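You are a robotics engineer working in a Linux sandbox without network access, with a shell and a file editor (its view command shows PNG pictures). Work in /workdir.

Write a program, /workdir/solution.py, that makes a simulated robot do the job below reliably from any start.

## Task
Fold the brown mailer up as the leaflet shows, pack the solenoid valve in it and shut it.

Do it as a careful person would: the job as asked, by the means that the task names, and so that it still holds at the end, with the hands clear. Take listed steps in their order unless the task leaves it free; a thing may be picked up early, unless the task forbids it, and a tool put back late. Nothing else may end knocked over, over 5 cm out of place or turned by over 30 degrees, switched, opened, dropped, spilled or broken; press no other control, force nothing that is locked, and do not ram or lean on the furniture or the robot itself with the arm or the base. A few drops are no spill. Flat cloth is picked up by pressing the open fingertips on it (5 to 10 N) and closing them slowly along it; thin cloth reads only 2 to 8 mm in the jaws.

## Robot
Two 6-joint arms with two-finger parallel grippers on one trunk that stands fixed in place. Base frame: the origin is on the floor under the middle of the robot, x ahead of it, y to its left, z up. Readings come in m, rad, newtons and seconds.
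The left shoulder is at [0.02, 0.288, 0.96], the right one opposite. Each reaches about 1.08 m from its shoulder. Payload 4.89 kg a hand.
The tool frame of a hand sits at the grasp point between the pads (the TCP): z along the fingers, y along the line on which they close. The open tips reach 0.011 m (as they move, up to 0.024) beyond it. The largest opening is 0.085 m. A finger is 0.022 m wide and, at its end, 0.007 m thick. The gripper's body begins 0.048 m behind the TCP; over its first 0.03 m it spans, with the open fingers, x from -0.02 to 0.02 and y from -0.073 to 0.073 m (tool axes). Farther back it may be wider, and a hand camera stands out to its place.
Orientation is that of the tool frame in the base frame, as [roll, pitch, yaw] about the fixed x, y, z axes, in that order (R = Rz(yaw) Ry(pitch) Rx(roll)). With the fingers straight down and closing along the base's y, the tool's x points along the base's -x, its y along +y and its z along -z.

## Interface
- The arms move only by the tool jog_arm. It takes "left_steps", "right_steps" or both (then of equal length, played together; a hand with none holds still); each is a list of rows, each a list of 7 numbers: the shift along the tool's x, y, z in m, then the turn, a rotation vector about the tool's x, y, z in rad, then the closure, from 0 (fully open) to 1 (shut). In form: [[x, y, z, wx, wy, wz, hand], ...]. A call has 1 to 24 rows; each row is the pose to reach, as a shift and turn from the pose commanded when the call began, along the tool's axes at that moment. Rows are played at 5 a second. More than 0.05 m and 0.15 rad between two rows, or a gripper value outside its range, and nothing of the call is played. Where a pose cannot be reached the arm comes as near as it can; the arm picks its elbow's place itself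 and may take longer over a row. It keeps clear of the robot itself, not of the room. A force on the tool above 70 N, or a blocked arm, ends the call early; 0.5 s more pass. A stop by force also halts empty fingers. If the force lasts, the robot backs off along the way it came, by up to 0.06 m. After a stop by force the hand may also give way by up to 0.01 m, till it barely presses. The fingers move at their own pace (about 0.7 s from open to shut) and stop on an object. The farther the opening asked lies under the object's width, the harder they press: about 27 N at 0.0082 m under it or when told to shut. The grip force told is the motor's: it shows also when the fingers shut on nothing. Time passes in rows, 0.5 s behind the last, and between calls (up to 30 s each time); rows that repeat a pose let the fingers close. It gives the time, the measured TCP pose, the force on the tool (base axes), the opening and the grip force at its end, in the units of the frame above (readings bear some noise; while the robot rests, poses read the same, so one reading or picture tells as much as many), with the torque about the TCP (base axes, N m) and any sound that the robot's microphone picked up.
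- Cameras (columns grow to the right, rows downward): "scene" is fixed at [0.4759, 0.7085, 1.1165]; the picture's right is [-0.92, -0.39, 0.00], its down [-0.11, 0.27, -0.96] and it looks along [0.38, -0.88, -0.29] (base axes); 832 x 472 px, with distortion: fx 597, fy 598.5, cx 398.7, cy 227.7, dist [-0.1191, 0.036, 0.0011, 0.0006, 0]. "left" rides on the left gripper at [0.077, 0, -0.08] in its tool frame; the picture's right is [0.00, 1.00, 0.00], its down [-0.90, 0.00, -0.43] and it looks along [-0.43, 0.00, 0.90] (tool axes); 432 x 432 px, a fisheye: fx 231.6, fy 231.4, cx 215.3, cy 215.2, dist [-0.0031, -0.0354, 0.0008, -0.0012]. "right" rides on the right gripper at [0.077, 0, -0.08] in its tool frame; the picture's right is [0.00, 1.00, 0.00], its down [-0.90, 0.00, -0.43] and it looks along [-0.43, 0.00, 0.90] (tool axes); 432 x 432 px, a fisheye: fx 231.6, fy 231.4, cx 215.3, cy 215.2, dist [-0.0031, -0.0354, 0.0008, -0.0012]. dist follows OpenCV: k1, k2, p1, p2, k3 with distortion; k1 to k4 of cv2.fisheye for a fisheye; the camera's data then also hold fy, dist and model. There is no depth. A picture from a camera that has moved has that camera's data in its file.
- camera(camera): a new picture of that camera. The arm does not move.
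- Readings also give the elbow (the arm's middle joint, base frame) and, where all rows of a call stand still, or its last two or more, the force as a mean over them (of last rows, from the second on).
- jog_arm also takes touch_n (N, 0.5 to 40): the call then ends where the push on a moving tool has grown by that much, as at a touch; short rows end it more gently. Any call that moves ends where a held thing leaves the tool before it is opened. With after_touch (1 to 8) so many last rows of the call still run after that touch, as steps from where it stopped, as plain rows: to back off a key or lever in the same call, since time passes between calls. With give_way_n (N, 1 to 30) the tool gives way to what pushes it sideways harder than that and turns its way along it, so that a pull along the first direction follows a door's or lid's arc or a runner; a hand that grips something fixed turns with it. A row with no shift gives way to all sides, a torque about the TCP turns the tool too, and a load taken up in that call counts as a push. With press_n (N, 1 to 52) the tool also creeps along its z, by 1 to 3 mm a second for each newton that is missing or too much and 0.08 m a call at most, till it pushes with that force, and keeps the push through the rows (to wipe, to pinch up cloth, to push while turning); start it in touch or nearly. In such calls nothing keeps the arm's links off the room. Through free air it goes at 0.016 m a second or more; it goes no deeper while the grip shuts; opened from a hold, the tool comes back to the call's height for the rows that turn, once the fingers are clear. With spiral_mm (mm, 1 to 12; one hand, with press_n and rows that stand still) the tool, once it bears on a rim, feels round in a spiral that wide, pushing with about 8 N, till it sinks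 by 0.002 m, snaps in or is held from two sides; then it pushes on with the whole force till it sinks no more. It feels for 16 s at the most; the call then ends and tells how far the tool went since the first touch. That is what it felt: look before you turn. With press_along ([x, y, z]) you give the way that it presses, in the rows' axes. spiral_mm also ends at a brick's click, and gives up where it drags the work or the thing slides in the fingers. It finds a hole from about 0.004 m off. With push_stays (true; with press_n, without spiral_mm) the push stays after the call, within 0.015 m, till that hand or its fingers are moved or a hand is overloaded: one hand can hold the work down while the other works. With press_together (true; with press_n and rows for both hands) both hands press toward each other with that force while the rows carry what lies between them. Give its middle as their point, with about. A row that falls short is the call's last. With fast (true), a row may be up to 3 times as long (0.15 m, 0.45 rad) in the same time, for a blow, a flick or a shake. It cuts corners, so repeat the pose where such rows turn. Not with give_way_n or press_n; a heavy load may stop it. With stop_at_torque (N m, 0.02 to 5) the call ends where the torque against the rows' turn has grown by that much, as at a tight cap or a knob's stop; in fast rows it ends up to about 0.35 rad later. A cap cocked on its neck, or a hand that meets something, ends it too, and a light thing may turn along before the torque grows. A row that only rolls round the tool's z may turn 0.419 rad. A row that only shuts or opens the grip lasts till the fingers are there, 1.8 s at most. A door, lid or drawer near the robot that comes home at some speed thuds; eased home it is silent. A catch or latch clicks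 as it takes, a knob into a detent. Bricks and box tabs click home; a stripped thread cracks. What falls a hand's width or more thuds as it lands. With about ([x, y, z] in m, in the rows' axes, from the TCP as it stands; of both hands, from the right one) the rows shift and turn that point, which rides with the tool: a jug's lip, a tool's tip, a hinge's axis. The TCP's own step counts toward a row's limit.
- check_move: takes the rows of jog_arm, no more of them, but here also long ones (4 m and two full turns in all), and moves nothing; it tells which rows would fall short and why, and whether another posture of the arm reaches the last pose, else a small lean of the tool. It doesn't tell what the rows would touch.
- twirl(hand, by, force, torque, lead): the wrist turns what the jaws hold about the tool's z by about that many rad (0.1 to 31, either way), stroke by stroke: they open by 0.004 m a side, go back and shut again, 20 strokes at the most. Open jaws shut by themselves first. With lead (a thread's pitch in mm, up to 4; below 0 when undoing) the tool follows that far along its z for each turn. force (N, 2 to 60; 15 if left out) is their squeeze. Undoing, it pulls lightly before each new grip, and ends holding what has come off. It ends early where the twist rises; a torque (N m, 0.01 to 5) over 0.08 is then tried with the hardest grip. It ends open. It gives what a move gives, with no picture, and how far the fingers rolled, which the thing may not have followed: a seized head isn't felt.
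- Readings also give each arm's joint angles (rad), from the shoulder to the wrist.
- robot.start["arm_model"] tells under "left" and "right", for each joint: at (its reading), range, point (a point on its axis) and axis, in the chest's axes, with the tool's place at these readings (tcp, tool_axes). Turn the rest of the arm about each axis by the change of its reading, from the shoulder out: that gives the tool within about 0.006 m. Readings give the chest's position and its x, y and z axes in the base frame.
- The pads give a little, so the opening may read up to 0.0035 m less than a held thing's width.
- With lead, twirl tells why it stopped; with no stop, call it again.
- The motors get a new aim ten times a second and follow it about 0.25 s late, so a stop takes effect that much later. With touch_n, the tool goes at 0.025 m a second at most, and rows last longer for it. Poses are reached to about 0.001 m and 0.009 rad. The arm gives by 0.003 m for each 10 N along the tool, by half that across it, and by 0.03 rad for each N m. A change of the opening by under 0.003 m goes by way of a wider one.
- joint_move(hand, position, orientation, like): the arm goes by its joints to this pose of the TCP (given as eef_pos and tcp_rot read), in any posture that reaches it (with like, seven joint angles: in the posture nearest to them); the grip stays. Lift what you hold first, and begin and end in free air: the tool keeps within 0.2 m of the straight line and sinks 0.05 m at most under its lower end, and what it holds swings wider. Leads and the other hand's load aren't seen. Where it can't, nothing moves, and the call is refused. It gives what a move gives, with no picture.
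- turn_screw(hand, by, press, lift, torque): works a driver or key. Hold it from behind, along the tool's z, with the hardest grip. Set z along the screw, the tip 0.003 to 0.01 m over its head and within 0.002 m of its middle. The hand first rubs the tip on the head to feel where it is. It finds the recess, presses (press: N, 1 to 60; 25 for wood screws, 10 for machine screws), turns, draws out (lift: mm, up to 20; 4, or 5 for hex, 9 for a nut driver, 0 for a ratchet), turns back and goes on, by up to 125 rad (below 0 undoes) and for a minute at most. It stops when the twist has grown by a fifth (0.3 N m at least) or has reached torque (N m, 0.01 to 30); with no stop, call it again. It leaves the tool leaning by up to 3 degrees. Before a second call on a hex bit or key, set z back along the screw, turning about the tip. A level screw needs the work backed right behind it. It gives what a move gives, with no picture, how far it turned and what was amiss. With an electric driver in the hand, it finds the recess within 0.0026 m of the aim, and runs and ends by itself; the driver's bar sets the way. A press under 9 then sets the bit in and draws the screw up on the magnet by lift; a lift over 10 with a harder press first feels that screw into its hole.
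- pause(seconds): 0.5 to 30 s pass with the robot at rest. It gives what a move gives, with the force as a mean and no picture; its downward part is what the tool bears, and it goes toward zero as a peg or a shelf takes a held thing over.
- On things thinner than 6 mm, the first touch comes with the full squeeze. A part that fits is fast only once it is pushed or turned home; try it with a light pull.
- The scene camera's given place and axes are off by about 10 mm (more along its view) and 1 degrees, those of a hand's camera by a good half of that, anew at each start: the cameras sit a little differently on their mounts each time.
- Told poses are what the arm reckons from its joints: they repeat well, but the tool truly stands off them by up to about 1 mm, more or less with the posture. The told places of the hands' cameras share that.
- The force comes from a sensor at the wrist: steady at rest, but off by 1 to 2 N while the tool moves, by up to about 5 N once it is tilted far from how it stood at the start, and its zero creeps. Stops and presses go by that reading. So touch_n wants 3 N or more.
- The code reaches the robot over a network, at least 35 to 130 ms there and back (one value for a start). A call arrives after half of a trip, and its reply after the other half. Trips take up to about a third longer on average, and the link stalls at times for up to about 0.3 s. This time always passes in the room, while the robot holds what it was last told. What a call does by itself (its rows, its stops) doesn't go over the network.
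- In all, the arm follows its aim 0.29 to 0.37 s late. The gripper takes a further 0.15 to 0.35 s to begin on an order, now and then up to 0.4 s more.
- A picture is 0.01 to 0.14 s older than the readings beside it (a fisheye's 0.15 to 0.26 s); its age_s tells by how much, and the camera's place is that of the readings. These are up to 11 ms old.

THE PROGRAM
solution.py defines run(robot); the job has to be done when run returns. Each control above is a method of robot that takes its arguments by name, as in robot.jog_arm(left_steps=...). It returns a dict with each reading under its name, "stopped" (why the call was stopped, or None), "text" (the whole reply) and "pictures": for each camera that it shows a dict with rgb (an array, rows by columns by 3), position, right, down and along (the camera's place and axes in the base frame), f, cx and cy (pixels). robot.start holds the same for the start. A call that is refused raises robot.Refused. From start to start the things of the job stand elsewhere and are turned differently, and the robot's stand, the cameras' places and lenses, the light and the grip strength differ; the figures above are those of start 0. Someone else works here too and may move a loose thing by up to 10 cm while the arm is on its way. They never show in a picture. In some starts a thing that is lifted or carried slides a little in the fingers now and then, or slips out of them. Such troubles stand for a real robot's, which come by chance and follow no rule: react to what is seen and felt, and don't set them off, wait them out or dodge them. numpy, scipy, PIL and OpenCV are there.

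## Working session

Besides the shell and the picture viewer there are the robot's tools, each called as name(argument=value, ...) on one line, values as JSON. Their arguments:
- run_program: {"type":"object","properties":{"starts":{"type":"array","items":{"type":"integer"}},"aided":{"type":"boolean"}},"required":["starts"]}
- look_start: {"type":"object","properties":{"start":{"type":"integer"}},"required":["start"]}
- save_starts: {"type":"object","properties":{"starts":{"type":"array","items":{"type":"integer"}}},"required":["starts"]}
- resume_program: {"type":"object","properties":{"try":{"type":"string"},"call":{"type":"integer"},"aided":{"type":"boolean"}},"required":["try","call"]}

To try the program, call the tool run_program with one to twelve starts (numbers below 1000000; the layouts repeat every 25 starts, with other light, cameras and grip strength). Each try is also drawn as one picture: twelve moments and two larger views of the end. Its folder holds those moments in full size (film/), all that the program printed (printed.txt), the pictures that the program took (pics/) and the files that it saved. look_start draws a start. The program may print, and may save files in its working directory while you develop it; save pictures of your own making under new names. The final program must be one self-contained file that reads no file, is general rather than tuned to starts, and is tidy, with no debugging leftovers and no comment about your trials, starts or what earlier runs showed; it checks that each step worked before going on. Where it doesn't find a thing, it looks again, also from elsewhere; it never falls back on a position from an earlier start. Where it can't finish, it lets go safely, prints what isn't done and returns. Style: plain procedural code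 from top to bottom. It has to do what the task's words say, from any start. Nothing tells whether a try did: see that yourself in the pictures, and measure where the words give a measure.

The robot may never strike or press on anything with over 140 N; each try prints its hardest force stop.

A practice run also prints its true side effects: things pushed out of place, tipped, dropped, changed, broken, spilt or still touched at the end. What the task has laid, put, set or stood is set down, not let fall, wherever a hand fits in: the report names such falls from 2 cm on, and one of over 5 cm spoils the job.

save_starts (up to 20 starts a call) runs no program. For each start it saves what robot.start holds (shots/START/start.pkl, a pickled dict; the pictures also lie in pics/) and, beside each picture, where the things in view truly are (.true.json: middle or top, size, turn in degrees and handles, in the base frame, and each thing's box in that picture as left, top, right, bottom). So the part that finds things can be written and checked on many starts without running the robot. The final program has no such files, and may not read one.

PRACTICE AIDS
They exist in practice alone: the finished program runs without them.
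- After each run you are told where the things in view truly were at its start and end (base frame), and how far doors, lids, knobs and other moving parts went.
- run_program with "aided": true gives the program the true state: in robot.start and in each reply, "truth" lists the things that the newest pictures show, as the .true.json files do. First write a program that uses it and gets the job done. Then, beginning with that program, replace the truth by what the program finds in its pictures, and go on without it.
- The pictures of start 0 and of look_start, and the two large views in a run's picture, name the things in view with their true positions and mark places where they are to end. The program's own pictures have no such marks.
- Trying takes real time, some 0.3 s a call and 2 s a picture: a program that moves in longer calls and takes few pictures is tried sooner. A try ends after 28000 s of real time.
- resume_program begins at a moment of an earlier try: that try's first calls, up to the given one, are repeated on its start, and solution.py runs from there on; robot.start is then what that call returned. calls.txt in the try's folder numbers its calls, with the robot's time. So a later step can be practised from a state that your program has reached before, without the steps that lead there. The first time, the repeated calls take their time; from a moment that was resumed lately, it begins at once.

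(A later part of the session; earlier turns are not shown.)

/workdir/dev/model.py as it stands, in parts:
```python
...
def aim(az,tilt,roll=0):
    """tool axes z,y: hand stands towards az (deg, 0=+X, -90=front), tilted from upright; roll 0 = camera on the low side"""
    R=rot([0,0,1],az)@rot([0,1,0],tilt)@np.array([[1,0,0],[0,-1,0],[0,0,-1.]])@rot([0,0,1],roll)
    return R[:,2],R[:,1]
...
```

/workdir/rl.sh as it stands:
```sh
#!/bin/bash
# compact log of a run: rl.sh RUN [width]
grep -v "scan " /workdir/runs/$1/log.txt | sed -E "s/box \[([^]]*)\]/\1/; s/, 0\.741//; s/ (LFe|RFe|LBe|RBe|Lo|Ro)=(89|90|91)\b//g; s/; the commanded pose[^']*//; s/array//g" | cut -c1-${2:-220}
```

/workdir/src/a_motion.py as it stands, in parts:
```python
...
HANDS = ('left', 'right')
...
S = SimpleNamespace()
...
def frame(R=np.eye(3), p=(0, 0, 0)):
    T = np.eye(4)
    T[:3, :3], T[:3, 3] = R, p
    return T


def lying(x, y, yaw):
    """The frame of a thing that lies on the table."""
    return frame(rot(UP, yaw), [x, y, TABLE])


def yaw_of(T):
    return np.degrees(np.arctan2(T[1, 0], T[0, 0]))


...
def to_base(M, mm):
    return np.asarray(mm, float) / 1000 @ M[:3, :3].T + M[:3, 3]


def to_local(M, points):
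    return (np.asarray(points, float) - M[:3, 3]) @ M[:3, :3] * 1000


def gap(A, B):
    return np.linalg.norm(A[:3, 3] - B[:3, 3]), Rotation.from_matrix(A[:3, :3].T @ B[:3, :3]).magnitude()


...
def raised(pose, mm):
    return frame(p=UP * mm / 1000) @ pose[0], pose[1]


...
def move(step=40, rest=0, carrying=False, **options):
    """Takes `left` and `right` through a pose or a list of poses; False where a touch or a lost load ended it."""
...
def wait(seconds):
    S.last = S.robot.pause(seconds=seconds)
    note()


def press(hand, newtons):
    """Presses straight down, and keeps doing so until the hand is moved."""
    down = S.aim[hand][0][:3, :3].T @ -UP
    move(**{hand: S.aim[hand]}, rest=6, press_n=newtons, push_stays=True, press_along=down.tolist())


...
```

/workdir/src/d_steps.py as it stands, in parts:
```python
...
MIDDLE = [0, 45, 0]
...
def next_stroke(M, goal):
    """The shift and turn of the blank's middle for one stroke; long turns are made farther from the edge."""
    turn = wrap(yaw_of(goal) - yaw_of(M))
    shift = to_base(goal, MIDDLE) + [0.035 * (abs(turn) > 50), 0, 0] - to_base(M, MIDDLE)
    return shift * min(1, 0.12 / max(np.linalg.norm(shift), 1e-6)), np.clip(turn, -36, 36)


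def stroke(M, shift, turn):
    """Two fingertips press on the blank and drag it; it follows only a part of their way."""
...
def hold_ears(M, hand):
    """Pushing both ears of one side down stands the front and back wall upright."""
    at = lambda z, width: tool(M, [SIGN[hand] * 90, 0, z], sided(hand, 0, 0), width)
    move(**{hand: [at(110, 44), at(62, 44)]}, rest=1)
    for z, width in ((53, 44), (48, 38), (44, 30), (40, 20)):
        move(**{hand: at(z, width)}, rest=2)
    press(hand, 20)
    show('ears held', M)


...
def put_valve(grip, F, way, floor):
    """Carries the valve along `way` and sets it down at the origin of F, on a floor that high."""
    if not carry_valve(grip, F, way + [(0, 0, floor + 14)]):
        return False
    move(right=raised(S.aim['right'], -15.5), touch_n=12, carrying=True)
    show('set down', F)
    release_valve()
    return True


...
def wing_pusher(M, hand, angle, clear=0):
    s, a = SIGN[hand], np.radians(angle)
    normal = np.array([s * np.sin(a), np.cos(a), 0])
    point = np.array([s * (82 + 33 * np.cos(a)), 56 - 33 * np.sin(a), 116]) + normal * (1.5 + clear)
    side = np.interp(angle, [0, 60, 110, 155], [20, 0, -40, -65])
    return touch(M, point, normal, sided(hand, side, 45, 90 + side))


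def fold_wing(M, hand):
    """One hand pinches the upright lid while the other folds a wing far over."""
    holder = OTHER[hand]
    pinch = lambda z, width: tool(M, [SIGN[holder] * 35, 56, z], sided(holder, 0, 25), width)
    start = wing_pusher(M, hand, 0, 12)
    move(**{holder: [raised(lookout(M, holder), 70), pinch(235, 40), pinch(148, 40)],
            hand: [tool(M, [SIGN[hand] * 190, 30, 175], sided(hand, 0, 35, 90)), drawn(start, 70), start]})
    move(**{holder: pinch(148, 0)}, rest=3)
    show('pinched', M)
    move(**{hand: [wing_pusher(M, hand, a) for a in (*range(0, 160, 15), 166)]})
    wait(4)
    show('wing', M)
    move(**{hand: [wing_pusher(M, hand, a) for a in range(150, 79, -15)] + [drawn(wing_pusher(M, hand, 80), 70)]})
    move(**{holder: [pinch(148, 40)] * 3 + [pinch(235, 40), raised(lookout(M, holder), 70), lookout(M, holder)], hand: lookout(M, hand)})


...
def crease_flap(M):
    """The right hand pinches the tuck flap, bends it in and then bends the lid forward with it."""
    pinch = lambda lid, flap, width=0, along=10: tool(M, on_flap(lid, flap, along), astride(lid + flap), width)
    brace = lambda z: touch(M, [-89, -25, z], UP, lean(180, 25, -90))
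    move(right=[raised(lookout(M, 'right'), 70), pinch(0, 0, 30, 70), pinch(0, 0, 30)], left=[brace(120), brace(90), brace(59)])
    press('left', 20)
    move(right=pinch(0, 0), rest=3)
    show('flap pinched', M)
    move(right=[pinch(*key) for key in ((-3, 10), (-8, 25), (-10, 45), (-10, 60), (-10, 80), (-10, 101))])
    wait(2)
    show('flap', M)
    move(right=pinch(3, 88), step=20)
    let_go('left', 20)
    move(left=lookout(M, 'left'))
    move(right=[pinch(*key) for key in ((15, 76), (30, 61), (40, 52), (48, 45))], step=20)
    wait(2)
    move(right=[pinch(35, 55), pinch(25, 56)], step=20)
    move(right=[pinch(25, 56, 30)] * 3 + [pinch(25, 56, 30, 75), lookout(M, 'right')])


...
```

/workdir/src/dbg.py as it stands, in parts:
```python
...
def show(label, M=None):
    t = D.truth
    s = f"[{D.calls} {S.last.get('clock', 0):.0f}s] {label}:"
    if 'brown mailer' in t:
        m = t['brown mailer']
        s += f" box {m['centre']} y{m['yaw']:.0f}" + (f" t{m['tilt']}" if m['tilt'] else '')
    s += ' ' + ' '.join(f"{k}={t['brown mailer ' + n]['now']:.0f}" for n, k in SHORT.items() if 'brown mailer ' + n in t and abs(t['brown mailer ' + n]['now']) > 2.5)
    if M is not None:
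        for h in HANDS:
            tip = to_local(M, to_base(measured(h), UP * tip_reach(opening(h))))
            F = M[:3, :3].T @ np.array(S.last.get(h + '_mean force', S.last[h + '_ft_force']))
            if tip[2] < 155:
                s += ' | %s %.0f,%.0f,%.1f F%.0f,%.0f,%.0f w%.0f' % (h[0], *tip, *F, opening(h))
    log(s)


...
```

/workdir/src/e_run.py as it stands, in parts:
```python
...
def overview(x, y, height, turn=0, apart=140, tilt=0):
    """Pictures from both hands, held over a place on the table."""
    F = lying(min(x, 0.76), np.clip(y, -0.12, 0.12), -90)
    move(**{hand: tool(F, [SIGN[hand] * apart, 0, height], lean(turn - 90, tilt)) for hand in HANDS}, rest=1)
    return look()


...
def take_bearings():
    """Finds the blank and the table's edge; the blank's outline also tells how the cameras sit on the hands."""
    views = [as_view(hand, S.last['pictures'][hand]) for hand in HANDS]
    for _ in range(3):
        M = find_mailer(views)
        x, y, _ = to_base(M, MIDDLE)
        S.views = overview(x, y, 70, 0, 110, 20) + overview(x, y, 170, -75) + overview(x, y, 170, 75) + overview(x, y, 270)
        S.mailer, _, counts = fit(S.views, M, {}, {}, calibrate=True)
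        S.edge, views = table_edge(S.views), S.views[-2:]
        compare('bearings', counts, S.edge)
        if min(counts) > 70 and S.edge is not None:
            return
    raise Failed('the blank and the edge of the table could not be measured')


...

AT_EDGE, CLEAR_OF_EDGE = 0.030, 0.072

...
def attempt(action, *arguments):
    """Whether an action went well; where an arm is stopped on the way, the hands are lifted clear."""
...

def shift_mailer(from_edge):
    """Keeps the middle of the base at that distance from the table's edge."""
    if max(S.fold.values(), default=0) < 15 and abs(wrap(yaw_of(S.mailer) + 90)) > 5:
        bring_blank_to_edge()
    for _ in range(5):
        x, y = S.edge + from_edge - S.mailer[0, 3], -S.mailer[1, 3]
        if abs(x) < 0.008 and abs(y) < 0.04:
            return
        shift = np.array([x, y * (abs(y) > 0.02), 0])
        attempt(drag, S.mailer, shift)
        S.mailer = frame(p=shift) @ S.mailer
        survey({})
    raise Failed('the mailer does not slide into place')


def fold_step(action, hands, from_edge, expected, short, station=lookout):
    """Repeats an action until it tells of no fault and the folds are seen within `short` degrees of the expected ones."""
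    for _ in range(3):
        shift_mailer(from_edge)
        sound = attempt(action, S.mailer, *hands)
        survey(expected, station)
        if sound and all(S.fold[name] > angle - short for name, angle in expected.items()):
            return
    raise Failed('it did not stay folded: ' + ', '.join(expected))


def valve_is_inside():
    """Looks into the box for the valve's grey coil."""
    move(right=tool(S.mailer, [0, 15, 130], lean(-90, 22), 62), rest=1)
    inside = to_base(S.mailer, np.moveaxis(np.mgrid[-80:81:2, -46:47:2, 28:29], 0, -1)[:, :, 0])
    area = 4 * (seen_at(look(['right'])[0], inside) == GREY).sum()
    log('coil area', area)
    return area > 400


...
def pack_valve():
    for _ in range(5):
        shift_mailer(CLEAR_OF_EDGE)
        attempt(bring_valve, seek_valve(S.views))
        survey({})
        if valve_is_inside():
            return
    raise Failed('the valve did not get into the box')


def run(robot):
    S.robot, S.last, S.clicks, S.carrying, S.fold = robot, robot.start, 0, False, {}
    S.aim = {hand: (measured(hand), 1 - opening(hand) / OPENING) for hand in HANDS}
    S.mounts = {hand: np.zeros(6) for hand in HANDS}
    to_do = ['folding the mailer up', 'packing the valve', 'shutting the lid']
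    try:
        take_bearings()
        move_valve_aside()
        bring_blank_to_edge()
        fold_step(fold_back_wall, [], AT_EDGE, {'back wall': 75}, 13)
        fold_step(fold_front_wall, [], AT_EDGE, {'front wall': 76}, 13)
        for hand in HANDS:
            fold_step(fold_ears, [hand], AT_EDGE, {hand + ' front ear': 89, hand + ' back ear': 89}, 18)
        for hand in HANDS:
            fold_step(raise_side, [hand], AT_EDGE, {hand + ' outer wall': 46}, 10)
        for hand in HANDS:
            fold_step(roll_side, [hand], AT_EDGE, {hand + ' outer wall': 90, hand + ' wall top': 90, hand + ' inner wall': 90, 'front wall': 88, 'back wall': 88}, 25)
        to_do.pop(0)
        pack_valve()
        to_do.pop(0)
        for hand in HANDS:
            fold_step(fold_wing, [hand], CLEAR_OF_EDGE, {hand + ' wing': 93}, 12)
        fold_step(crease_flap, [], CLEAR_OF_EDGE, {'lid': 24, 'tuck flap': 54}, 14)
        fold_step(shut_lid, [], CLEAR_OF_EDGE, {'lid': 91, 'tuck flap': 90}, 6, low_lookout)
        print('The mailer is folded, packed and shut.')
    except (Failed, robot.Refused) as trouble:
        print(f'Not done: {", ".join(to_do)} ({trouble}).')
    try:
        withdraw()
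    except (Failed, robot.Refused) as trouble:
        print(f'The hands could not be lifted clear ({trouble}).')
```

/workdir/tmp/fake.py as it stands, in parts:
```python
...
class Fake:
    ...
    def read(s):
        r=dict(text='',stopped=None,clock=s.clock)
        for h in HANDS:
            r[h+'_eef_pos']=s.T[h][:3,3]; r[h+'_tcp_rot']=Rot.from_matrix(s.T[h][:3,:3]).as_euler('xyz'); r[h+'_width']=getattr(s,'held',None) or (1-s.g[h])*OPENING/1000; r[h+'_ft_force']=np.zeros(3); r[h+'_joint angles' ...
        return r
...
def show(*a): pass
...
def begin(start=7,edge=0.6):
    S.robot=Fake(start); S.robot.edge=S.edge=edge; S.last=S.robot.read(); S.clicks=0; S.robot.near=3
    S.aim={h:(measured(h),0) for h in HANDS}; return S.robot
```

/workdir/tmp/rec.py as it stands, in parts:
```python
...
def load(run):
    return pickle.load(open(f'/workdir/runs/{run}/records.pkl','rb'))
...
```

run_program(starts=[21,7,2,9,22,23], aided=true)

```text
start 21: the program ran to its end; ended at 461 s after 227 calls; force stops 0; side effects: none; picture: runs/044_start21/film.png
truly, at the start (base frame, m): brown mailer middle [0.771, 0.131, 0.741], turned -99.0 degrees; solenoid valve middle [0.97, -0.105, 0.753], turned -163.0 degrees; brown mailer inside top [0.775, 0.13, 0.743], turned -99.0 degrees; brown mailer left front ear middle [0.711, 0.256, 0.741], turned to -0.0 degrees (shut 90.0, open 0.0); brown mailer left inner wall middle [0.801, 0.31, 0.741], turned to 0.0 degrees (shut 90.0, open 0.0); brown mailer left wall top middle [0.796, 0.28, 0.741], turned to 0.0 degrees (shut 90.0, open 0.0); brown mailer left outer wall middle [0.791, 0.25, 0.741], turned to -0.0 degrees (shut 90.0, open 0.0); brown mailer front wall middle [0.691, 0.144,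 0.741], turned to 0.0 degrees (shut 90.0, open 0.0); brown mailer left back ear middle [0.869, 0.229, 0.741], turned to 0.0 degrees (shut 90.0, open 0.0); brown mailer right front ear middle [0.673, 0.032, 0.741], turned to -0.0 degrees (shut 90.0, open 0.0); brown mailer right inner wall middle [0.741, -0.049, 0.741], turned to 0.0 degrees (shut 90.0, open 0.0); brown mailer right wall top middle [0.746, -0.019, 0.741], turned to 0.0 degrees (shut 90.0, open 0.0); brown mailer right outer wall middle [0.751, 0.011, 0.741], turned to -0.0 degrees (shut 90.0, open 0.0); brown mailer back wall middle [0.852, 0.117, 0.741], turned to -0.0 degrees (shut 90.0, open 0.0); brown mailer left lid wing middle [0.948, 0.204, 0.741], turned to 0.0 degrees (shut 90.0, open 0.0); brown mailer right back ear middle [0.831, 0.005, 0.741], turned to 0.0 degrees (shut 90.0, open 0.0)
truly, at the end (base frame, m): brown mailer middle [0.651, 0.009, 0.741], turned -88.0 degrees; brown mailer left wall top middle [0.648, 0.099, 0.796], turned to 90.7 degrees (shut 90.0, open 0.0); brown mailer right wall top middle [0.654, -0.082, 0.796], turned to 92.7 degrees (shut 90.0, open 0.0); brown mailer left outer wall middle [0.648, 0.102, 0.769], turned to 89.5 degrees (shut 90.0, open 0.0); brown mailer right outer wall middle [0.654, -0.085, 0.769], turned to 89.5 degrees (shut 90.0, open 0.0); brown mailer right lid wing middle [0.654, -0.072, 0.774], turned to 93.5 degrees (shut 90.0, open 0.0); brown mailer left inner wall middle [0.648, 0.095, 0.769], turned to 88.5 degrees (shut 90.0, open 0.0); brown mailer right inner wall middle [0.654, -0.078, 0.769], turned to 86.5 degrees (shut 90.0, open 0.0); brown mailer lid middle [0.651, 0.009, 0.794], turned to 91.1 degrees (shut 90.0, open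 0.0); brown mailer front wall middle [0.596, 0.007, 0.769], turned to 88.3 degrees (shut 90.0, open 0.0); brown mailer tuck flap middle [0.6, 0.007, 0.768], turned to 88.4 degrees (shut 90.0, open 0.0); brown mailer back wall middle [0.704, 0.01, 0.769], turned to 91.4 degrees (shut 90.0, open 0.0)
truly, parts that move: brown mailer left front ear turns from 90 (shut) to 0 (open) degrees: -0 at the start, -0 to 156.1 on the way, 89.4 at the end; brown mailer left inner wall turns from 90 (shut) to 0 (open) degrees: 0 at the start, 0 to 107.7 on the way, 88.5 at the end; brown mailer left wall top turns from 90 (shut) to 0 (open) degrees: 0 at the start, 0 to 99.1 on the way, 90.7 at the end; brown mailer left outer wall turns from 90 (shut) to 0 (open) degrees: -0 at the start, -0 to 90.5 on the way, 89.5 at the end; brown mailer front wall turns from 90 (shut) to 0 (open) degrees: 0 at the start, -1.1 to 132 on the way, 88.3 at the end; brown mailer left back ear turns from 90 (shut) to 0 (open) degrees: 0 at the start, -0.2 to 152.8 on the way, 89.5 at the end; brown mailer right front ear turns from 90 (shut) to 0 (open) degrees: -0 at the start, -0 to 157.5 on the way, 89.5 at the end; brown mailer right inner wall turns from 90 (shut) to 0 (open) degrees: 0 at the start, 0 to 104 on the way, 86.5 at the end
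The mailer is folded, packed and shut.

start 7: the program ran to its end; ended at 433 s after 214 calls; force stops 0; side effects: none; picture: runs/044_start7/film.png
truly, at the start (base frame, m): brown mailer middle [0.755, -0.081, 0.741], turned -88.0 degrees; solenoid valve middle [0.885, -0.391, 0.753], turned -27.0 degrees; brown mailer inside top [0.759, -0.081, 0.743], turned -88.0 degrees; brown mailer left front ear middle [0.67, 0.029, 0.741], turned to -0.0 degrees (shut 90.0, open 0.0); brown mailer left wall top middle [0.748, 0.071, 0.741], turned to 0.0 degrees (shut 90.0, open 0.0); brown mailer left inner wall middle [0.747, 0.101, 0.741], turned to 0.0 degrees (shut 90.0, open 0.0); brown mailer left outer wall middle [0.75, 0.04, 0.741], turned to -0.0 degrees (shut 90.0, open 0.0); brown mailer front wall middle [0.674, -0.084, 0.741], turned to 0.0 degrees (shut 90.0, open 0.0); brown mailer right front ear middle [0.68, -0.198, 0.741], turned to -0.0 degrees (shut 90.0, open 0.0); brown mailer right inner wall middle [0.763, -0.263, 0.741], turned to 0.0 degrees (shut 90.0, open 0.0); brown mailer right wall top middle [0.761, -0.232, 0.741], turned to 0.0 degrees (shut 90.0, open 0.0); brown mailer left back ear middle [0.83, 0.036, 0.741], turned to 0.0 degrees (shut 90.0, open 0.0); brown mailer right outer wall middle [0.76, -0.202, 0.741], turned to -0.0 degrees (shut 90.0, open 0.0); brown mailer back wall middle [0.836, -0.077, 0.741], turned to -0.0 degrees (shut 90.0, open 0.0); brown mailer left lid wing middle [0.913, 0.028, 0.741], turned to 0.0 degrees (shut 90.0, open 0.0)
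truly, at the end (base frame, m): brown mailer right wall top middle [0.708, -0.079, 0.797], turned to 82.9 degrees (shut 90.0, open 0.0); brown mailer left wall top middle [0.696, 0.101, 0.796], turned to 93.5 degrees (shut 90.0, open 0.0); brown mailer right outer wall middle [0.709, -0.082, 0.769], turned to 89.5 degrees (shut 90.0, open 0.0); brown mailer left outer wall middle [0.695, 0.105, 0.769], turned to 89.5 degrees (shut 90.0, open 0.0); brown mailer right inner wall middle [0.708, -0.075, 0.77], turned to 96.3 degrees (shut 90.0, open 0.0); brown mailer left lid wing middle [0.697, 0.092, 0.774], turned to 94.0 degrees (shut 90.0, open 0.0); brown mailer left inner wall middle [0.696, 0.097, 0.769], turned to 85.8 degrees (shut 90.0, open 0.0); brown mailer lid middle [0.702, 0.011, 0.794], turned to 91.1 degrees (shut 90.0, open 0.0); brown mailer front wall middle [0.648, 0.007, 0.769], turned to 88.8 degrees (shut 90.0, open 0.0); brown mailer tuck flap middle [0.651, 0.008, 0.768], turned to 88.4 degrees (shut 90.0, open 0.0); brown mailer back wall middle [0.755, 0.015, 0.769], turned to 91.4 degrees (shut 90.0, open 0.0)
truly, parts that move: brown mailer left front ear turns from 90 (shut) to 0 (open) degrees: -0 at the start, -0.7 to 157.9 on the way, 89.5 at the end; brown mailer left wall top turns from 90 (shut) to 0 (open) degrees: 0 at the start, 0 to 99.1 on the way, 93.5 at the end; brown mailer left inner wall turns from 90 (shut) to 0 (open) degrees: 0 at the start, 0 to 108 on the way, 85.8 at the end; brown mailer left outer wall turns from 90 (shut) to 0 (open) degrees: -0 at the start, -0 to 90.5 on the way, 89.5 at the end; brown mailer front wall turns from 90 (shut) to 0 (open) degrees: 0 at the start, -1 to 134.6 on the way, 88.8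 at the end; brown mailer right front ear turns from 90 (shut) to 0 (open) degrees: -0 at the start, -0.7 to 157.1 on the way, 89.5 at the end; brown mailer right inner wall turns from 90 (shut) to 0 (open) degrees: 0 at the start, 0 to 107.9 on the way, 96.3 at the end; brown mailer right wall top turns from 90 (shut) to 0 (open) degrees: 0 at the start, 0 to 99.2 on the way, 82.9 at the end
The mailer is folded, packed and shut.

start 2: the program ran to its end; ended at 466 s after 221 calls; force stops 0; side effects: none; picture: runs/044_start2/film.png
truly, at the start (base frame, m): brown mailer middle [0.773, -0.018, 0.741], turned -94.0 degrees; solenoid valve middle [0.949, -0.243, 0.753], turned 119.0 degrees; brown mailer inside top [0.777, -0.018, 0.743], turned -94.0 degrees; brown mailer right inner wall middle [0.761, -0.2, 0.741], turned to 0.0 degrees (shut 90.0, open 0.0); brown mailer right wall top middle [0.763, -0.17, 0.741], turned to 0.0 degrees (shut 90.0, open 0.0); brown mailer right front ear middle [0.686, -0.126, 0.741], turned to -0.0 degrees (shut 90.0, open 0.0); brown mailer right outer wall middle [0.765, -0.139, 0.741], turned to -0.0 degrees (shut 90.0, open 0.0); brown mailer left front ear middle [0.7, 0.1, 0.741], turned to -0.0 degrees (shut 90.0, open 0.0); brown mailer right back ear middle [0.846, -0.136, 0.741], turned to 0.0 degrees (shut 90.0, open 0.0); brown mailer left inner wall middle [0.784, 0.164, 0.741], turned to 0.0 degrees (shut 90.0, open 0.0); brown mailer left wall top middle [0.783, 0.134, 0.741], turned to 0.0 degrees (shut 90.0, open 0.0); brown mailer left outer wall middle [0.781, 0.103, 0.741], turned to -0.0 degrees (shut 90.0, open 0.0); brown mailer front wall middle [0.692, -0.013, 0.741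], turned to -0.0 degrees (shut 90.0, open 0.0); brown mailer right lid wing middle [0.928, -0.13, 0.741], turned to 0.0 degrees (shut 90.0, open 0.0); brown mailer back wall middle [0.854, -0.023, 0.741], turned to -0.0 degrees (shut 90.0, open 0.0); brown mailer left back ear middle [0.86, 0.09, 0.741], turned to 0.0 degrees (shut 90.0, open 0.0)
truly, at the end (base frame, m): brown mailer right wall top middle [0.755, -0.083, 0.797], turned to 89.3 degrees (shut 90.0, open 0.0); brown mailer left wall top middle [0.742, 0.097, 0.796], turned to 91.0 degrees (shut 90.0, open 0.0); brown mailer right outer wall middle [0.755, -0.086, 0.769], turned to 89.5 degrees (shut 90.0, open 0.0); brown mailer left outer wall middle [0.741, 0.1, 0.769], turned to 89.5 degrees (shut 90.0, open 0.0); brown mailer right inner wall middle [0.754, -0.079, 0.77], turned to 89.9 degrees (shut 90.0, open 0.0); brown mailer left inner wall middle [0.742, 0.093, 0.769], turned to 88.3 degrees (shut 90.0, open 0.0); brown mailer lid middle [0.748, 0.007, 0.794], turned to 91.1 degrees (shut 90.0, open 0.0); brown mailer front wall middle [0.694, 0.003, 0.769], turned to 88.8 degrees (shut 90.0, open 0.0); brown mailer back wall middle [0.801, 0.011, 0.769], turned to 91.4 degrees (shut 90.0, open 0.0)
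truly, parts that move: brown mailer right inner wall turns from 90 (shut) to 0 (open) degrees: 0 at the start, 0 to 106.4 on the way, 89.9 at the end; brown mailer right wall top turns from 90 (shut) to 0 (open) degrees: 0 at the start, 0 to 92.2 on the way, 89.3 at the end; brown mailer right front ear turns from 90 (shut) to 0 (open) degrees: -0 at the start, -1.4 to 157.8 on the way, 89.5 at the end; brown mailer right outer wall turns from 90 (shut) to 0 (open) degrees: -0 at the start, -0 to 90.5 on the way, 89.5 at the end; brown mailer left front ear turns from 90 (shut) to 0 (open) degrees: -0 at the start, -1.4 to 157 on the way, 89.5 at the end; brown mailer right back ear turns from 90 (shut) to 0 (open) degrees: 0 at the start, -2 to 155.5 on the way, 89.5 at the end; brown mailer left inner wall turns from 90 (shut) to 0 (open) degrees: 0 at the start, 0 to 106.1 on the way, 88.3 at the end; brown mailer left wall top turns from 90 (shut) to 0 (open) degrees: 0 at the start, 0 to 91.7 on the way, 91 at the end
The mailer is folded, packed and shut.

start 9: the program ran to its end; ended at 49 s after 39 calls; force stops 0; side effects: none; picture: runs/044_start9/film.png
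truly, at the start (base frame, m): brown mailer middle [0.655, -0.272, 0.741], turned -88.0 degrees; solenoid valve middle [0.911, -0.48, 0.753], turned 37.0 degrees; brown mailer inside top [0.659, -0.272, 0.743], turned -88.0 degrees; brown mailer left inner wall middle [0.648, -0.09, 0.741], turned to 0.0 degrees (shut 90.0, open 0.0); brown mailer right front ear middle [0.58, -0.389, 0.741], turned to -0.0 degrees (shut 90.0, open 0.0); brown mailer left wall top middle [0.649, -0.12, 0.741], turned to 0.0 degrees (shut 90.0, open 0.0); brown mailer left front ear middle [0.571, -0.162, 0.741], turned to -0.0 degrees (shut 90.0, open 0.0); brown mailer left outer wall middle [0.65, -0.151, 0.741], turned to -0.0 degrees (shut 90.0, open 0.0); brown mailer right inner wall middle [0.663, -0.454, 0.741], turned to 0.0 degrees (shut 90.0, open 0.0); brown mailer right wall top middle [0.662, -0.424, 0.741], turned to 0.0 degrees (shut 90.0, open 0.0); brown mailer right outer wall middle [0.66, -0.393, 0.741], turned to -0.0 degrees (shut 90.0, open 0.0); brown mailer left back ear middle [0.731, -0.155, 0.741], turned to 0.0 degrees (shut 90.0, open 0.0); brown mailer front wall middle [0.574, -0.275, 0.741], turned to -0.0 degrees (shut 90.0, open 0.0); brown mailer left lid wing middle [0.813, -0.163, 0.741], turned to 0.0 degrees (shut 90.0, open 0.0); brown mailer right back ear middle [0.74, -0.382, 0.741], turned to 0.0 degrees (shut 90.0, open 0.0); brown mailer back wall middle [0.737, -0.268, 0.741], turned to -0.0 degrees (shut 90.0, open 0.0)
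truly, at the end (base frame, m): brown mailer middle [0.655, -0.272, 0.741], turned -88.0 degrees; solenoid valve middle [0.911, -0.48, 0.753], turned 37.0 degrees; brown mailer inside top [0.659, -0.272, 0.743], turned -88.0 degrees; brown mailer back wall middle [0.737, -0.268, 0.741], turned to -0.0 degrees (shut 90.0, open 0.0); brown mailer left back ear middle [0.731, -0.155, 0.741], turned to 0.0 degrees (shut 90.0, open 0.0); brown mailer lid middle [0.817, -0.265, 0.741], turned to -0.0 degrees (shut 90.0, open 0.0); brown mailer left outer wall middle [0.65, -0.151, 0.741], turned to -0.0 degrees (shut 90.0, open 0.0); brown mailer left inner wall middle [0.648, -0.09, 0.741], turned to 0.0 degrees (shut 90.0, open 0.0); brown mailer front wall middle [0.574, -0.275, 0.741], turned to -0.0 degrees (shut 90.0, open 0.0); brown mailer right back ear middle [0.74, -0.382, 0.741], turned to 0.0 degrees (shut 90.0, open 0.0); brown mailer right outer wall middle [0.66, -0.393, 0.741], turned to -0.0 degrees (shut 90.0, open 0.0); brown mailer left lid wing middle [0.813, -0.163, 0.741], turned to 0.0 degrees (shut 90.0, open 0.0); brown mailer left wall top middle [0.649, -0.12, 0.741], turned to 0.0 degrees (shut 90.0, open 0.0); brown mailer right lid wing middle [0.822, -0.367, 0.741], turned to 0.0 degrees (shut 90.0, open 0.0); brown mailer left front ear middle [0.571, -0.162, 0.741], turned to -0.0 degrees (shut 90.0, open 0.0); brown mailer right wall top middle [0.662, -0.424, 0.741], turned to 0.0 degrees (shut 90.0, open 0.0)
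truly, parts that move: brown mailer left inner wall turns from 90 (shut) to 0 (open) degrees: 0 at the start, 0 to 0 on the way, 0 at the end; brown mailer right front ear turns from 90 (shut) to 0 (open) degrees: -0 at the start, -0 to -0 on the way, -0 at the end; brown mailer left wall top turns from 90 (shut) to 0 (open) degrees: 0 at the start, 0 to 0 on the way, 0 at the end; brown mailer left front ear turns from 90 (shut) to 0 (open) degrees: -0 at the start, -0 to -0 on the way, -0 at the end; brown mailer left outer wall turns from 90 (shut) to 0 (open) degrees: -0 at the start, -0 to -0 on the way, -0 at the end; brown mailer right inner wall turns from 90 (shut) to 0 (open) degrees: 0 at the start, 0 to 0 on the way, 0 at the end; brown mailer right wall top turns from 90 (shut) to 0 (open) degrees: 0 at the start, 0 to 0 on the way, 0 at the end; brown mailer right outer wall turns from 90 (shut) to 0 (open) degrees: -0 at the start, -0 to -0 on the way, -0 at the end
Not done: folding the mailer up, packing the valve, shutting the lid (the blank and the edge of the table could not be measured).

start 22: the program ran to its end; ended at 466 s after 227 calls; force stops 0; side effects: none; picture: runs/044_start22/film.png
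truly, at the start (base frame, m): brown mailer middle [0.784, -0.099, 0.741], turned -24.0 degrees; solenoid valve middle [0.823, -0.304, 0.753], turned 131.0 degrees; brown mailer inside top [0.786, -0.096, 0.743], turned -24.0 degrees; brown mailer left lid wing middle [0.757, 0.09, 0.741], turned to 0.0 degrees (shut 90.0, open 0.0); brown mailer left back ear middle [0.713, 0.02, 0.741], turned to 0.0 degrees (shut 90.0, open 0.0); brown mailer left inner wall middle [0.618, -0.025, 0.741], turned to 0.0 degrees (shut 90.0, open 0.0); brown mailer left wall top middle [0.646, -0.038, 0.741], turned to 0.0 degrees (shut 90.0, open 0.0); brown mailer left outer wall middle [0.674, -0.05, 0.741], turned to -0.0 degrees (shut 90.0, open 0.0); brown mailer left front ear middle [0.648, -0.126, 0.741], turned to -0.0 degrees (shut 90.0, open 0.0); brown mailer front wall middle [0.751, -0.174, 0.741], turned to 0.0 degrees (shut 90.0, open 0.0); brown mailer lid middle [0.85, 0.048, 0.741], turned to -0.0 degrees (shut 90.0, open 0.0); brown mailer tuck flap middle [0.881, 0.118, 0.741], turned to -0.0 degrees (shut 90.0, open 0.0); brown mailer back wall middle [0.818, -0.025, 0.741], turned to -0.0 degrees (shut 90.0, open 0.0); brown mailer right front ear middle [0.855, -0.219, 0.741], turned to -0.0 degrees (shut 90.0, open 0.0)
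truly, at the end (base frame, m): brown mailer right wall top middle [0.655, -0.084, 0.797], turned to 89.2 degrees (shut 90.0, open 0.0); brown mailer left wall top middle [0.635, 0.095, 0.796], turned to 94.0 degrees (shut 90.0, open 0.0); brown mailer right outer wall middle [0.655, -0.088, 0.769], turned to 89.5 degrees (shut 90.0, open 0.0); brown mailer left outer wall middle [0.634, 0.098, 0.769], turned to 89.5 degrees (shut 90.0, open 0.0); brown mailer right lid wing middle [0.654, -0.074, 0.774], turned to 95.1 degrees (shut 90.0, open 0.0); brown mailer right inner wall middle [0.655, -0.081, 0.77], turned to 90.1 degrees (shut 90.0, open 0.0); brown mailer left inner wall middle [0.635, 0.091, 0.769], turned to 85.3 degrees (shut 90.0, open 0.0); brown mailer lid middle [0.645, 0.005, 0.794], turned to 91.1 degrees (shut 90.0, open 0.0); brown mailer front wall middle [0.59, -0.001, 0.769], turned to 88.2 degrees (shut 90.0, open 0.0); brown mailer tuck flap middle [0.594, 0.0, 0.768], turned to 88.4 degrees (shut 90.0, open 0.0)
truly, parts that move: brown mailer left lid wing turns from 90 (shut) to 0 (open) degrees: 0 at the start, 0 to 161.7 on the way, 93.5 at the end; brown mailer left back ear turns from 90 (shut) to 0 (open) degrees: 0 at the start, -0.9 to 151.8 on the way, 89.5 at the end; brown mailer left inner wall turns from 90 (shut) to 0 (open) degrees: 0 at the start, -0.1 to 108.5 on the way, 85.3 at the end; brown mailer left wall top turns from 90 (shut) to 0 (open) degrees: 0 at the start, 0 to 99.2 on the way, 94 at the end; brown mailer left outer wall turns from 90 (shut) to 0 (open) degrees: -0 at the start, -0 to 90.5 on the way, 89.5 at the end; brown mailer left front ear turns from 90 (shut) to 0 (open) degrees: -0 at the start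, -0 to 158 on the way, 89.5 at the end; brown mailer front wall turns from 90 (shut) to 0 (open) degrees: 0 at the start, -0.8 to 133.1 on the way, 88.2 at the end; brown mailer lid turns from 90 (shut) to 0 (open) degrees: -0 at the start, -12.6 to 91.1 on the way, 91.1 at the end
The mailer is folded, packed and shut.

start 23: the program ran to its end; ended at 502 s after 256 calls; force stops 1, the hardest at 70 N; side effects: none; picture: runs/044_start23/film.png
truly, at the start (base frame, m): brown mailer middle [0.789, -0.123, 0.741], turned 32.0 degrees; solenoid valve middle [0.818, -0.279, 0.753], turned 75.0 degrees; brown mailer inside top [0.787, -0.12, 0.743], turned 32.0 degrees; brown mailer tuck flap middle [0.664, 0.079, 0.741], turned to -0.0 degrees (shut 90.0, open 0.0); brown mailer left lid wing middle [0.617, -0.039, 0.741], turned to 0.0 degrees (shut 90.0, open 0.0); brown mailer lid middle [0.704, 0.014, 0.741], turned to -0.0 degrees (shut 90.0, open 0.0); brown mailer left inner wall middle [0.634, -0.219, 0.741], turned to 0.0 degrees (shut 90.0, open 0.0); brown mailer left wall top middle [0.66, -0.203, 0.741], turned to 0.0 degrees (shut 90.0, open 0.0); brown mailer left back ear middle [0.65, -0.115, 0.741], turned to 0.0 degrees (shut 90.0, open 0.0); brown mailer right lid wing middle [0.79, 0.068, 0.741], turned to 0.0 degrees (shut 90.0, open 0.0); brown mailer back wall middle [0.746, -0.054, 0.741], turned to -0.0 degrees (shut 90.0, open 0.0); brown mailer left front ear middle [0.735, -0.251, 0.741], turned to -0.0 degrees (shut 90.0, open 0.0); brown mailer left outer wall middle [0.686, -0.187, 0.741], turned to -0.0 degrees (shut 90.0, open 0.0); brown mailer right back ear middle [0.843, 0.005, 0.741], turned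 to 0.0 degrees (shut 90.0, open 0.0)
truly, at the end (base frame, m): brown mailer right wall top middle [0.651, -0.085, 0.796], turned to 91.8 degrees (shut 90.0, open 0.0); brown mailer left wall top middle [0.643, 0.095, 0.796], turned to 94.0 degrees (shut 90.0, open 0.0); brown mailer right outer wall middle [0.651, -0.088, 0.769], turned to 89.5 degrees (shut 90.0, open 0.0); brown mailer left outer wall middle [0.643, 0.099, 0.769], turned to 89.5 degrees (shut 90.0, open 0.0); brown mailer right inner wall middle [0.65, -0.081, 0.769], turned to 87.4 degrees (shut 90.0, open 0.0); brown mailer left inner wall middle [0.643, 0.092, 0.769], turned to 85.2 degrees (shut 90.0, open 0.0); brown mailer lid middle [0.647, 0.005, 0.794], turned to 91.1 degrees (shut 90.0, open 0.0); brown mailer front wall middle [0.592, 0.003, 0.769], turned to 88.2 degrees (shut 90.0, open 0.0); brown mailer tuck flap middle [0.595, 0.003, 0.768], turned to 88.4 degrees (shut 90.0, open 0.0)
truly, parts that move: brown mailer tuck flap turns from 90 (shut) to 0 (open) degrees: -0 at the start, -0.9 to 112.2 on the way, 88.4 at the end; brown mailer left lid wing turns from 90 (shut) to 0 (open) degrees: 0 at the start, 0 to 164.7 on the way, 95.4 at the end; brown mailer lid turns from 90 (shut) to 0 (open) degrees: -0 at the start, -12.2 to 91.1 on the way, 91.1 at the end; brown mailer left inner wall turns from 90 (shut) to 0 (open) degrees: 0 at the start, 0 to 109.1 on the way, 85.2 at the end; brown mailer left wall top turns from 90 (shut) to 0 (open) degrees: 0 at the start, 0 to 98.9 on the way, 94 at the end; brown mailer left back ear turns from 90 (shut) to 0 (open) degrees: 0 at the start, -0.6 to 152.5 on the way, 89.5 at the end; brown mailer right lid wing turns from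 90 (shut) to 0 (open) degrees: 0 at the start, -1.1 to 162 on the way, 93.8 at the end; brown mailer back wall turns from 90 (shut) to 0 (open) degrees: -0 at the start, -0.6 to 134.6 on the way, 91.4 at the end
The mailer is folded, packed and shut.
```

```bash
cd /workdir; cat runs/044_start9/log.txt | cut -c1-200; for s in 21 7 2 22 23; do echo "--$s"; ./rl.sh 044_start$s | grep -E "!.*stop|squeezed|valve score|coil|set down|gripped" | grep -v "held thing" | cut -c1-170; done; ./rl.sh 044_start23 | grep -B2 -A2 "70 N"; ./rl.sh 044_start2 | grep -E "slide|dragged|held|eased|rolled|roof"
```

```text
search 1.22 [230, 149]
[12 15s] == bearings at 0.077,-0.270,-87.5 err -1.5,0.9,0.3 [194, 186, 32, 223, 139, 231, 312, 267] 0.5790000000000002
search 1.78 [313, 261]
[24 29s] == bearings at 0.077,-0.271,-87.4 err -1.3,1.3,0.4 [193, 181, 33, 210, 140, 222, 312, 258] 0.5790000000000002
search 1.77 [313, 258]
[36 44s] == bearings at 0.077,-0.271,-87.4 err -1.3,1.1,0.4 [192, 180, 32, 205, 140, 217, 315, 265] 0.5790000000000002
--21
valve score 0.86
[118 239s] squeezed: 0.614, 0.0 y-89 F=88 RFe=88 RBe=88 Lt=72 Li=108 Ro=46 | l -90,0,14.1 F-5,-1,6 w10 | r 91,0,41.0 F0,-0,5 w18
[134 272s] squeezed: 0.614, 0.007 y-90 F=88 Lt=91 Li=89 Rt=76 Ri=104 | l -82,1,53.6 F1,-1,25 w0 | r 87,-1,14.5 F-6,0,6 w10
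valve score 0.34
valve score 0.79
valve score 0.78
[158 309s] gripped: 0.648, 0.01 y-89 F=88 B=87 Lt=91 Li=88 | r 0,10,16.4 F1,-1,3 w33
[164 322s] set down: 0.648, 0.01 y-90 F=88 B=87 Lt=91 Li=88 Rt=93 Ri=86 | r -1,-10,19.8 F-2,-1,7 w30
coil area 464
--7
valve score 0.95
[111 228s] squeezed: 0.661, -0.002 y-89 F=89 Lt=72 Li=108 Ro=46 | l -89,0,14.2 F-3,-1,8 w9 | r 90,1,40.1 F0,-0,4 w21
[127 260s] squeezed: 0.661, 0.007 y-88 F=89 Lt=95 Li=86 Rt=72 Ri=108 | l -82,1,53.3 F4,-1,24 w0 | r 86,-0,15.4 F-6,-3,7 w9
valve score 0.74
valve score 0.90
valve score 0.92
[152 296s] gripped: 0.701, 0.012 y-88 F=89 B=87 Lt=94 Li=86 Rt=83 Ri=96 | r -1,10,5.9 F1,-0,0 w34
[158 306s] set down: 0.701, 0.012 y-88 F=89 B=87 Lt=94 Li=86 Rt=83 Ri=96 | r -1,12,8.7 F1,0,0 w34
coil area 520
--2
valve score 0.89
[111 240s] squeezed: 0.711, -0.001 y-88 F=88 RFe=88 RBe=85 Lt=74 Li=106 Ro=47 | l -90,1,13.0 F-2,-1,3 w10 | r 90,0,40.3 F-0,-0,6 w19
[127 274s] squeezed: 0.712, 0.004 y-88 F=88 Lt=91 Li=88 Rt=74 Ri=106 | l -81,2,54.0 F2,-3,26 w0 | r 87,-1,14.2 F-7,-1,4 w10
valve score 0.33
valve score 0.30
valve score 0.89
valve score 0.80
[153 314s] gripped: 0.746, 0.008 y-87 F=88 Lt=91 Li=88 Rt=90 | r 0,10,6.0 F1,-0,0 w30
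[159 325s] set down: 0.746, 0.008 y-87 F=88 B=84 Lt=91 Li=88 Rt=90 Ri=90 | r -0,-10,8.9 F-1,0,1 w30
coil area 776
--22
valve score 0.95
valve score 0.80
[18 28s] gripped: 0.784, -0.099 y-24  | r -0,11,6.1 F1,1,1 w30
[21 32s] set down: 0.784, -0.099 y-24  | r -0,-10,6.2 F0,-0,4 w30
[128 261s] squeezed: 0.607, -0.001 y-87 F=88 Lt=72 Li=108 Ro=47 | l -89,0,14.2 F-1,1,8 w10 | r 90,2,40.7 F-0,-1,6 w20
[144 293s] squeezed: 0.609, 0.003 y-86 F=88 Lt=95 Li=84 Rt=72 Ri=108 | l -82,1,53.2 F3,-2,25 w0 | r 87,-0,15.5 F-5,0,9 w10
valve score 0.85
valve score 0.80
[166 326s] gripped: 0.649, 0.007 y-87 F=88 B=87 Lt=95 Li=85 Rt=89 | r -0,11,5.6 F-0,1,1 w30
   ! 172 ['stopped in row 1 (right hand): the force on the tool changed by as much as was asked'] ['l', ([-0., -2.,  0.]), ([0.3, 0. , 0.1])] ['r', ([-1., -1.,  3.]), ([ 
[172 336s] set down: 0.651, 0.008 y-86 F=88 B=87 Lt=95 Li=85 Rt=89 Ri=90 | r -0,-11,24.4 F1,-1,3 w30
coil area 532
--23
valve score 0.92
valve score 0.79
[18 27s] gripped: 0.789, -0.123 y32  | r -1,11,5.8 F-0,-0,-0 w30
[21 32s] set down: 0.789, -0.123 y32  | r -0,-11,6.2 F-0,1,1 w30
[150 290s] squeezed: 0.609, -0.002 y-89 F=89 Lt=71 Li=109 Ro=46 | l -89,-0,13.2 F-4,0,6 w9 | r 91,1,41.5 F1,-0,5 w21
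[166 323s] squeezed: 0.61, 0.001 y-89 F=89 Lt=95 Li=85 Rt=71 Ri=109 | l -81,1,53.9 F5,-2,24 w0 | r 87,0,13.1 F-1,-1,4 w10
valve score 0.80
valve score 0.82
[188 355s] gripped: 0.649, 0.006, 0.742 y-90 F=89 B=86 Lt=95 Li=85 Rt=92 | r 1,11,4.6 F0,0,0 w30
[194 364s] set down: 0.649, 0.006 y-90 F=89 B=86 Lt=94 Li=85 Rt=92 Ri=87 | r -1,-10,7.6 F-0,0,-2 w30
coil area 568
   ! 220 ['stopped in row 9 (right hand): the force on the tool passed its limit at 70 N (the readings are from after the'] ['l', ([-0.,  1.,  0.]), ([-0.1, -0. ,  0. ])]
[214 409s] wing: 0.643, 0.005 y-89 F=89 B=86 lid=3 Lt=94 Rt=92 Ri=87 Lw=96 Rw=162 | l -35,56,147.8 F-1,0,1 w3 | r 53,37,116.0 F1,-3,-2 w0
[219 417s] == survey at 0.063,0.005,-88.0 err -0.2,-0.6,0.9 Lt=81/94 Li=93/85 Rw=97/94 [320, 315]
   ! 220 ['stopped in row 9 (right hand): the force on the tool passed its limit at 70 N (the readings are from after the'] ['l', ([-0.,  1.,  0.]), ([-0.1, -0. ,  0. ])] ['r', ([-0., -1.,  2.]), ([ 0.1, -0.1,  0. ])]
[226 427s] == survey at 0.065,0.006,-87.8 err -0.9,-0.8,0.4 Lt=81/94 Li=93/85 [326, 325]
[229 436s] flap pinched: 0.646, 0.005, 0.742 y-88 F=88 B=86 lid=5 Lt=94 Li=85 Rt=92 Lw=96 Rw=94 | l -88,-25,57.7 F-1,-5,19 w0
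[15 19s] == slide at 0.093,-0.017,-93.4 err -1.0,-0.1,0.4
[18 26s] dragged: 0.703, 0.003 y-89  | l -99,-43,5.9 F-1,3,9 w0 | r 61,-22,6.1 F2,3,8 w0
[22 30s] == slide at 0.022,0.004,-89.0 err -1.0,-0.4,0.1
[25 37s] dragged: 0.711, 0.0 y-91  | l -74,56,5.6 F-4,-4,11 w0 | r 84,51,6.4 F-3,-4,12 w0
[29 41s] == slide at 0.032,0.000,-90.3 err -1.4,-0.8,0.3
[104 222s] ears held: 0.71, -0.002 y-88 F=93 B=90 lid=-7 RBe=92 Ro=48 | r 90,1,35.5 F0,-1,14 w23
[109 233s] eased: 0.711, -0.006 y-88 F=87 RFe=93 RBe=92 Lt=18 Li=10 Ro=47 | l -95,0,75.5 F-3,1,1 w48 | r 90,1,39.9 F-0,-1,3 w20
[110 237s] rolled: 0.711, -0.007 y-88 F=88 RFe=94 RBe=92 Lt=89 Li=49 Ro=47 | l -74,0,24.3 F1,-1,1 w48 | r 90,0,39.6 F-1,0,4 w18
[113 245s] released: 0.711, -0.001 y-88 F=88 RFe=88 RBe=85 Lt=75 Li=104 Ro=47 | l -83,1,93.7 F-0,0,-0 w0 | r 90,0,40.3 F0,-0,6 w19
[115 248s] roof: 0.711, -0.001 y-88 F=88 RFe=88 RBe=85 Lt=87 Li=93 Ro=47 | l -83,1,57.4 F-0,-3,15 w0 | r 90,-1,40.2 F-0,0,5 w19
[125 267s] eased: 0.712, 0.004, 0.742 y-88 F=88 Lt=90 Li=90 Rt=19 Ri=12 | l -82,1,54.0 F0,-2,23 w0 | r 94,-0,75.8 F3,-1,-0 w48
[126 270s] rolled: 0.712, 0.004 y-88 F=88 Lt=91 Li=89 Rt=92 Ri=43 | l -82,1,54.0 F0,-2,23 w0 | r 73,-0,24.7 F-1,-0,2 w48
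[129 279s] released: 0.712, 0.004, 0.743 y-88 t1 F=88 Lt=92 Li=88 Rt=76 Ri=103 | l -82,2,53.9 F0,-1,26 w0 | r 84,0,93.2 F0,0,-1 w0
[131 282s] roof: 0.712, 0.004 y-88 F=88 Lt=92 Li=88 Rt=90 Ri=90 | l -81,2,54.0 F2,0,25 w0 | r 83,1,59.1 F-0,-3,16 w0
[140 296s] dragged: 0.746, 0.008 y-87 F=88 B=84 Lt=91 Li=88 Rt=90 Ri=90 | r 1,52,5.4 F-1,-4,10 w0
[178 362s] dragged: 0.749, 0.006 y-87 F=88 B=84 Lt=91 Li=88 Rt=90 Ri=90 | r -0,15,32.4 F-1,-6,12 w0
```

```bash
cd /workdir && python3 - <<'E'
p='/workdir/src/d_steps.py'; s=open(p).read()
def rep(a,b):
    global s
    assert a in s, a
    s=s.replace(a,b)
rep("""    move(right=raised(S.aim['right'], -15.5), touch_n=12, carrying=True)
    show('set down', F)
""","""    down = raised(S.aim['right'], -15.5)
    for _ in range(2):
        if move(right=down, touch_n=10, carrying=True):
            break
        show('touched', F)
    show('set down', F)
""")
rep("pinch(235, 40), pinch(148, 40)],","pinch(240, 72), pinch(148, 72)],")
rep("start = wing_pusher(M, hand, 0, 12)","start = wing_pusher(M, hand, 0, 18)")
rep("move(**{holder: pinch(148, 0)}, rest=3)","move(**{holder: pinch(148, 0)}, rest=5)")
rep("[pinch(148, 40)] * 3 + [pinch(235, 40),","[pinch(148, 60)] * 3 + [pinch(240, 60),")
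rep("pinch(0, 0, 30, 70), pinch(0, 0, 30)]","pinch(0, 0, 72, 75), pinch(0, 0, 72)]")
rep("move(right=pinch(0, 0), rest=3)","move(right=pinch(0, 0), rest=5)")
rep("""    press(hand, 20)
    show('roof', M)""","""    press(hand, 20)
    wait(1)
    show('roof', M)""")
open(p,'w').write(s)
p='/workdir/src/e_run.py'; s=open(p).read()
rep("if min(counts) > 70 and S.edge is not None:","if sorted(counts)[2] > 70 and S.edge is not None:")
rep("np.clip(y, -0.12, 0.12)","np.clip(y, -0.2, 0.2)")
rep("return area > 400","return area > 250")
rep("0.030, 0.072","0.030, 0.078")
rep("""def fold_step(action, hands, from_edge, expected, short, station=lookout):""","""def fold_step(action, hands, expected, short, at_edge=False, station=lookout):""")
rep("        shift_mailer(from_edge)\n","        if at_edge:\n            shift_mailer(AT_EDGE)\n")
rep("""    for _ in range(5):
        shift_mailer(CLEAR_OF_EDGE)
        attempt(bring_valve""","""    shift_mailer(CLEAR_OF_EDGE)
    for _ in range(5):
        attempt(bring_valve""")
a=s.index("        fold_step(fold_back_wall"); b=s.index("        print('The mailer")
s=s[:a]+"""        fold_step(fold_back_wall, [], {'back wall': 75}, 13, at_edge=True)
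        fold_step(fold_front_wall, [], {'front wall': 76}, 13, at_edge=True)
        for hand in HANDS:
            fold_step(fold_ears, [hand], {hand + ' front ear': 89, hand + ' back ear': 89}, 18)
        for hand in HANDS:
            fold_step(raise_side, [hand], {hand + ' outer wall': 46}, 10, at_edge=True)
        for hand in HANDS:
            fold_step(roll_side, [hand], {hand + ' outer wall': 90, hand + ' wall top': 90, hand + ' inner wall': 90, 'front wall': 88, 'back wall': 88}, 25)
        to_do.pop(0)
        pack_valve()
        to_do.pop(0)
        for hand in HANDS:
            fold_step(fold_wing, [hand], {hand + ' wing': 93}, 12)
        fold_step(crease_flap, [], {'lid': 24, 'tuck flap': 54}, 14)
        fold_step(shut_lid, [], {'lid': 91, 'tuck flap': 90}, 8, station=low_lookout)
"""+s[b:]
open(p,'w').write(s)
p='/workdir/src/dbg.py'; s=open(p).read()
rep("""    if M is not None:
        for h in HANDS:""","""    if M is not None and 'solenoid valve' in t and label in ('gripped', 'touched', 'set down', 'shut'):
        v = t['solenoid valve']
        s += ' VALVE %s t%s' % (np.round(to_local(M, v['centre'])).tolist(), v['tilt'])
    if M is not None:
        for h in HANDS:""")
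open(p,'w').write(s)
E
cat > tmp/f5.py <<'E'
exec(open('/workdir/tmp/fake.py').read())
import json
for k in range(int(sys.argv[1]),25,2):
    t={x['name']:x for f in ('left','right','scene') for x in (lambda j: j if isinstance(j,list) else j.get('things',j.get('truth',[])))(json.load(open(f'/workdir/shots/{k}/pics/000_{f}.true.json')))}
    m=t['brown mailer']; v=t.get('solenoid valve'); M=lying(*m['centre'][:2],m['yaw'])
    edge=0.575 if m['centre'][0]<0.76 else 0.6
    r=begin(k,edge); r.label=f'start {k}'
    look=lambda *a: []
    x,y,_=to_base(M,MIDDLE)
    overview(x, y, 70, 0, 110, 20); overview(x, y, 170, -75); overview(x, y, 170, 75); overview(x, y, 270)
    goal=lying(edge+0.03,0,-90); n=0
    while gap(M,goal)[0]>0.003 or gap(M,goal)[1]>0.02:
        overview(*to_base(M,MIDDLE)[:2],200)
        shift,turn=next_stroke(M,goal); stroke(M,shift,turn); n+=1
        c=to_base(M,MIDDLE)+shift; M=lying(c[0],c[1],yaw_of(M)+turn)@frame(p=-np.array(MIDDLE)/1000)
    print(k,m['centre'][:2],m['yaw'],v and v['centre'][:2],n)
E
(python3 tmp/f5.py 0 > tmp/o1 2>&1 &  python3 tmp/f5.py 1 > tmp/o2 2>&1; wait); cat tmp/o1 tmp/o2 | cut -c1-170
```

```text
0 [0.759, 0.009] -111.0 [0.726, -0.235] 2
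2 [0.773, -0.018] -94.0 [0.949, -0.243] 2
4 [0.789, -0.03] 35.0 [0.903, -0.323] 4
6 [0.727, 0.037] -63.0 [0.938, -0.218] 2
8 [0.751, 0.125] -102.0 [0.817, -0.196] 2
10 [0.742, -0.13] -94.0 [0.853, -0.309] 2
12 [0.741, 0.023] -53.0 [0.68, -0.246] 2
14 [0.747, 0.035] -114.0 [0.732, -0.276] 2
16 [0.736, 0.031] -127.0 [0.747, -0.278] 1
18 [0.767, 0.062] -95.0 [0.727, -0.349] 2
20 [0.707, 0.059] -68.0 [0.829, -0.222] 2
22 [0.784, -0.099] -24.0 [0.823, -0.304] 2
24 [0.729, 0.024] -108.0 [0.853, -0.187] 1
1 [0.726, -0.041] -89.0 [0.801, -0.371] 2
3 [0.78, 0.001] -49.0 [0.833, -0.332] 2
5 [0.745, 0.013] -48.0 [0.851, -0.205] 2
7 [0.755, -0.081] -88.0 [0.885, -0.391] 2
9 [0.655, -0.272] -88.0 [0.911, -0.48] 3
11 [0.838, 0.088] 56.0 [0.88, -0.205] 5
13 [0.775, 0.063] -61.0 [0.668, -0.236] 2
15 [0.848, -0.051] 136.0 [0.919, -0.31] 4
17 [0.768, -0.116] -131.0 [0.753, -0.321] 2
19 [0.808, 0.161] -138.0 [0.864, -0.204] 2
21 [0.771, 0.131] -99.0 [0.97, -0.105] 2
23 [0.789, -0.123] 32.0 [0.818, -0.279] 4
```

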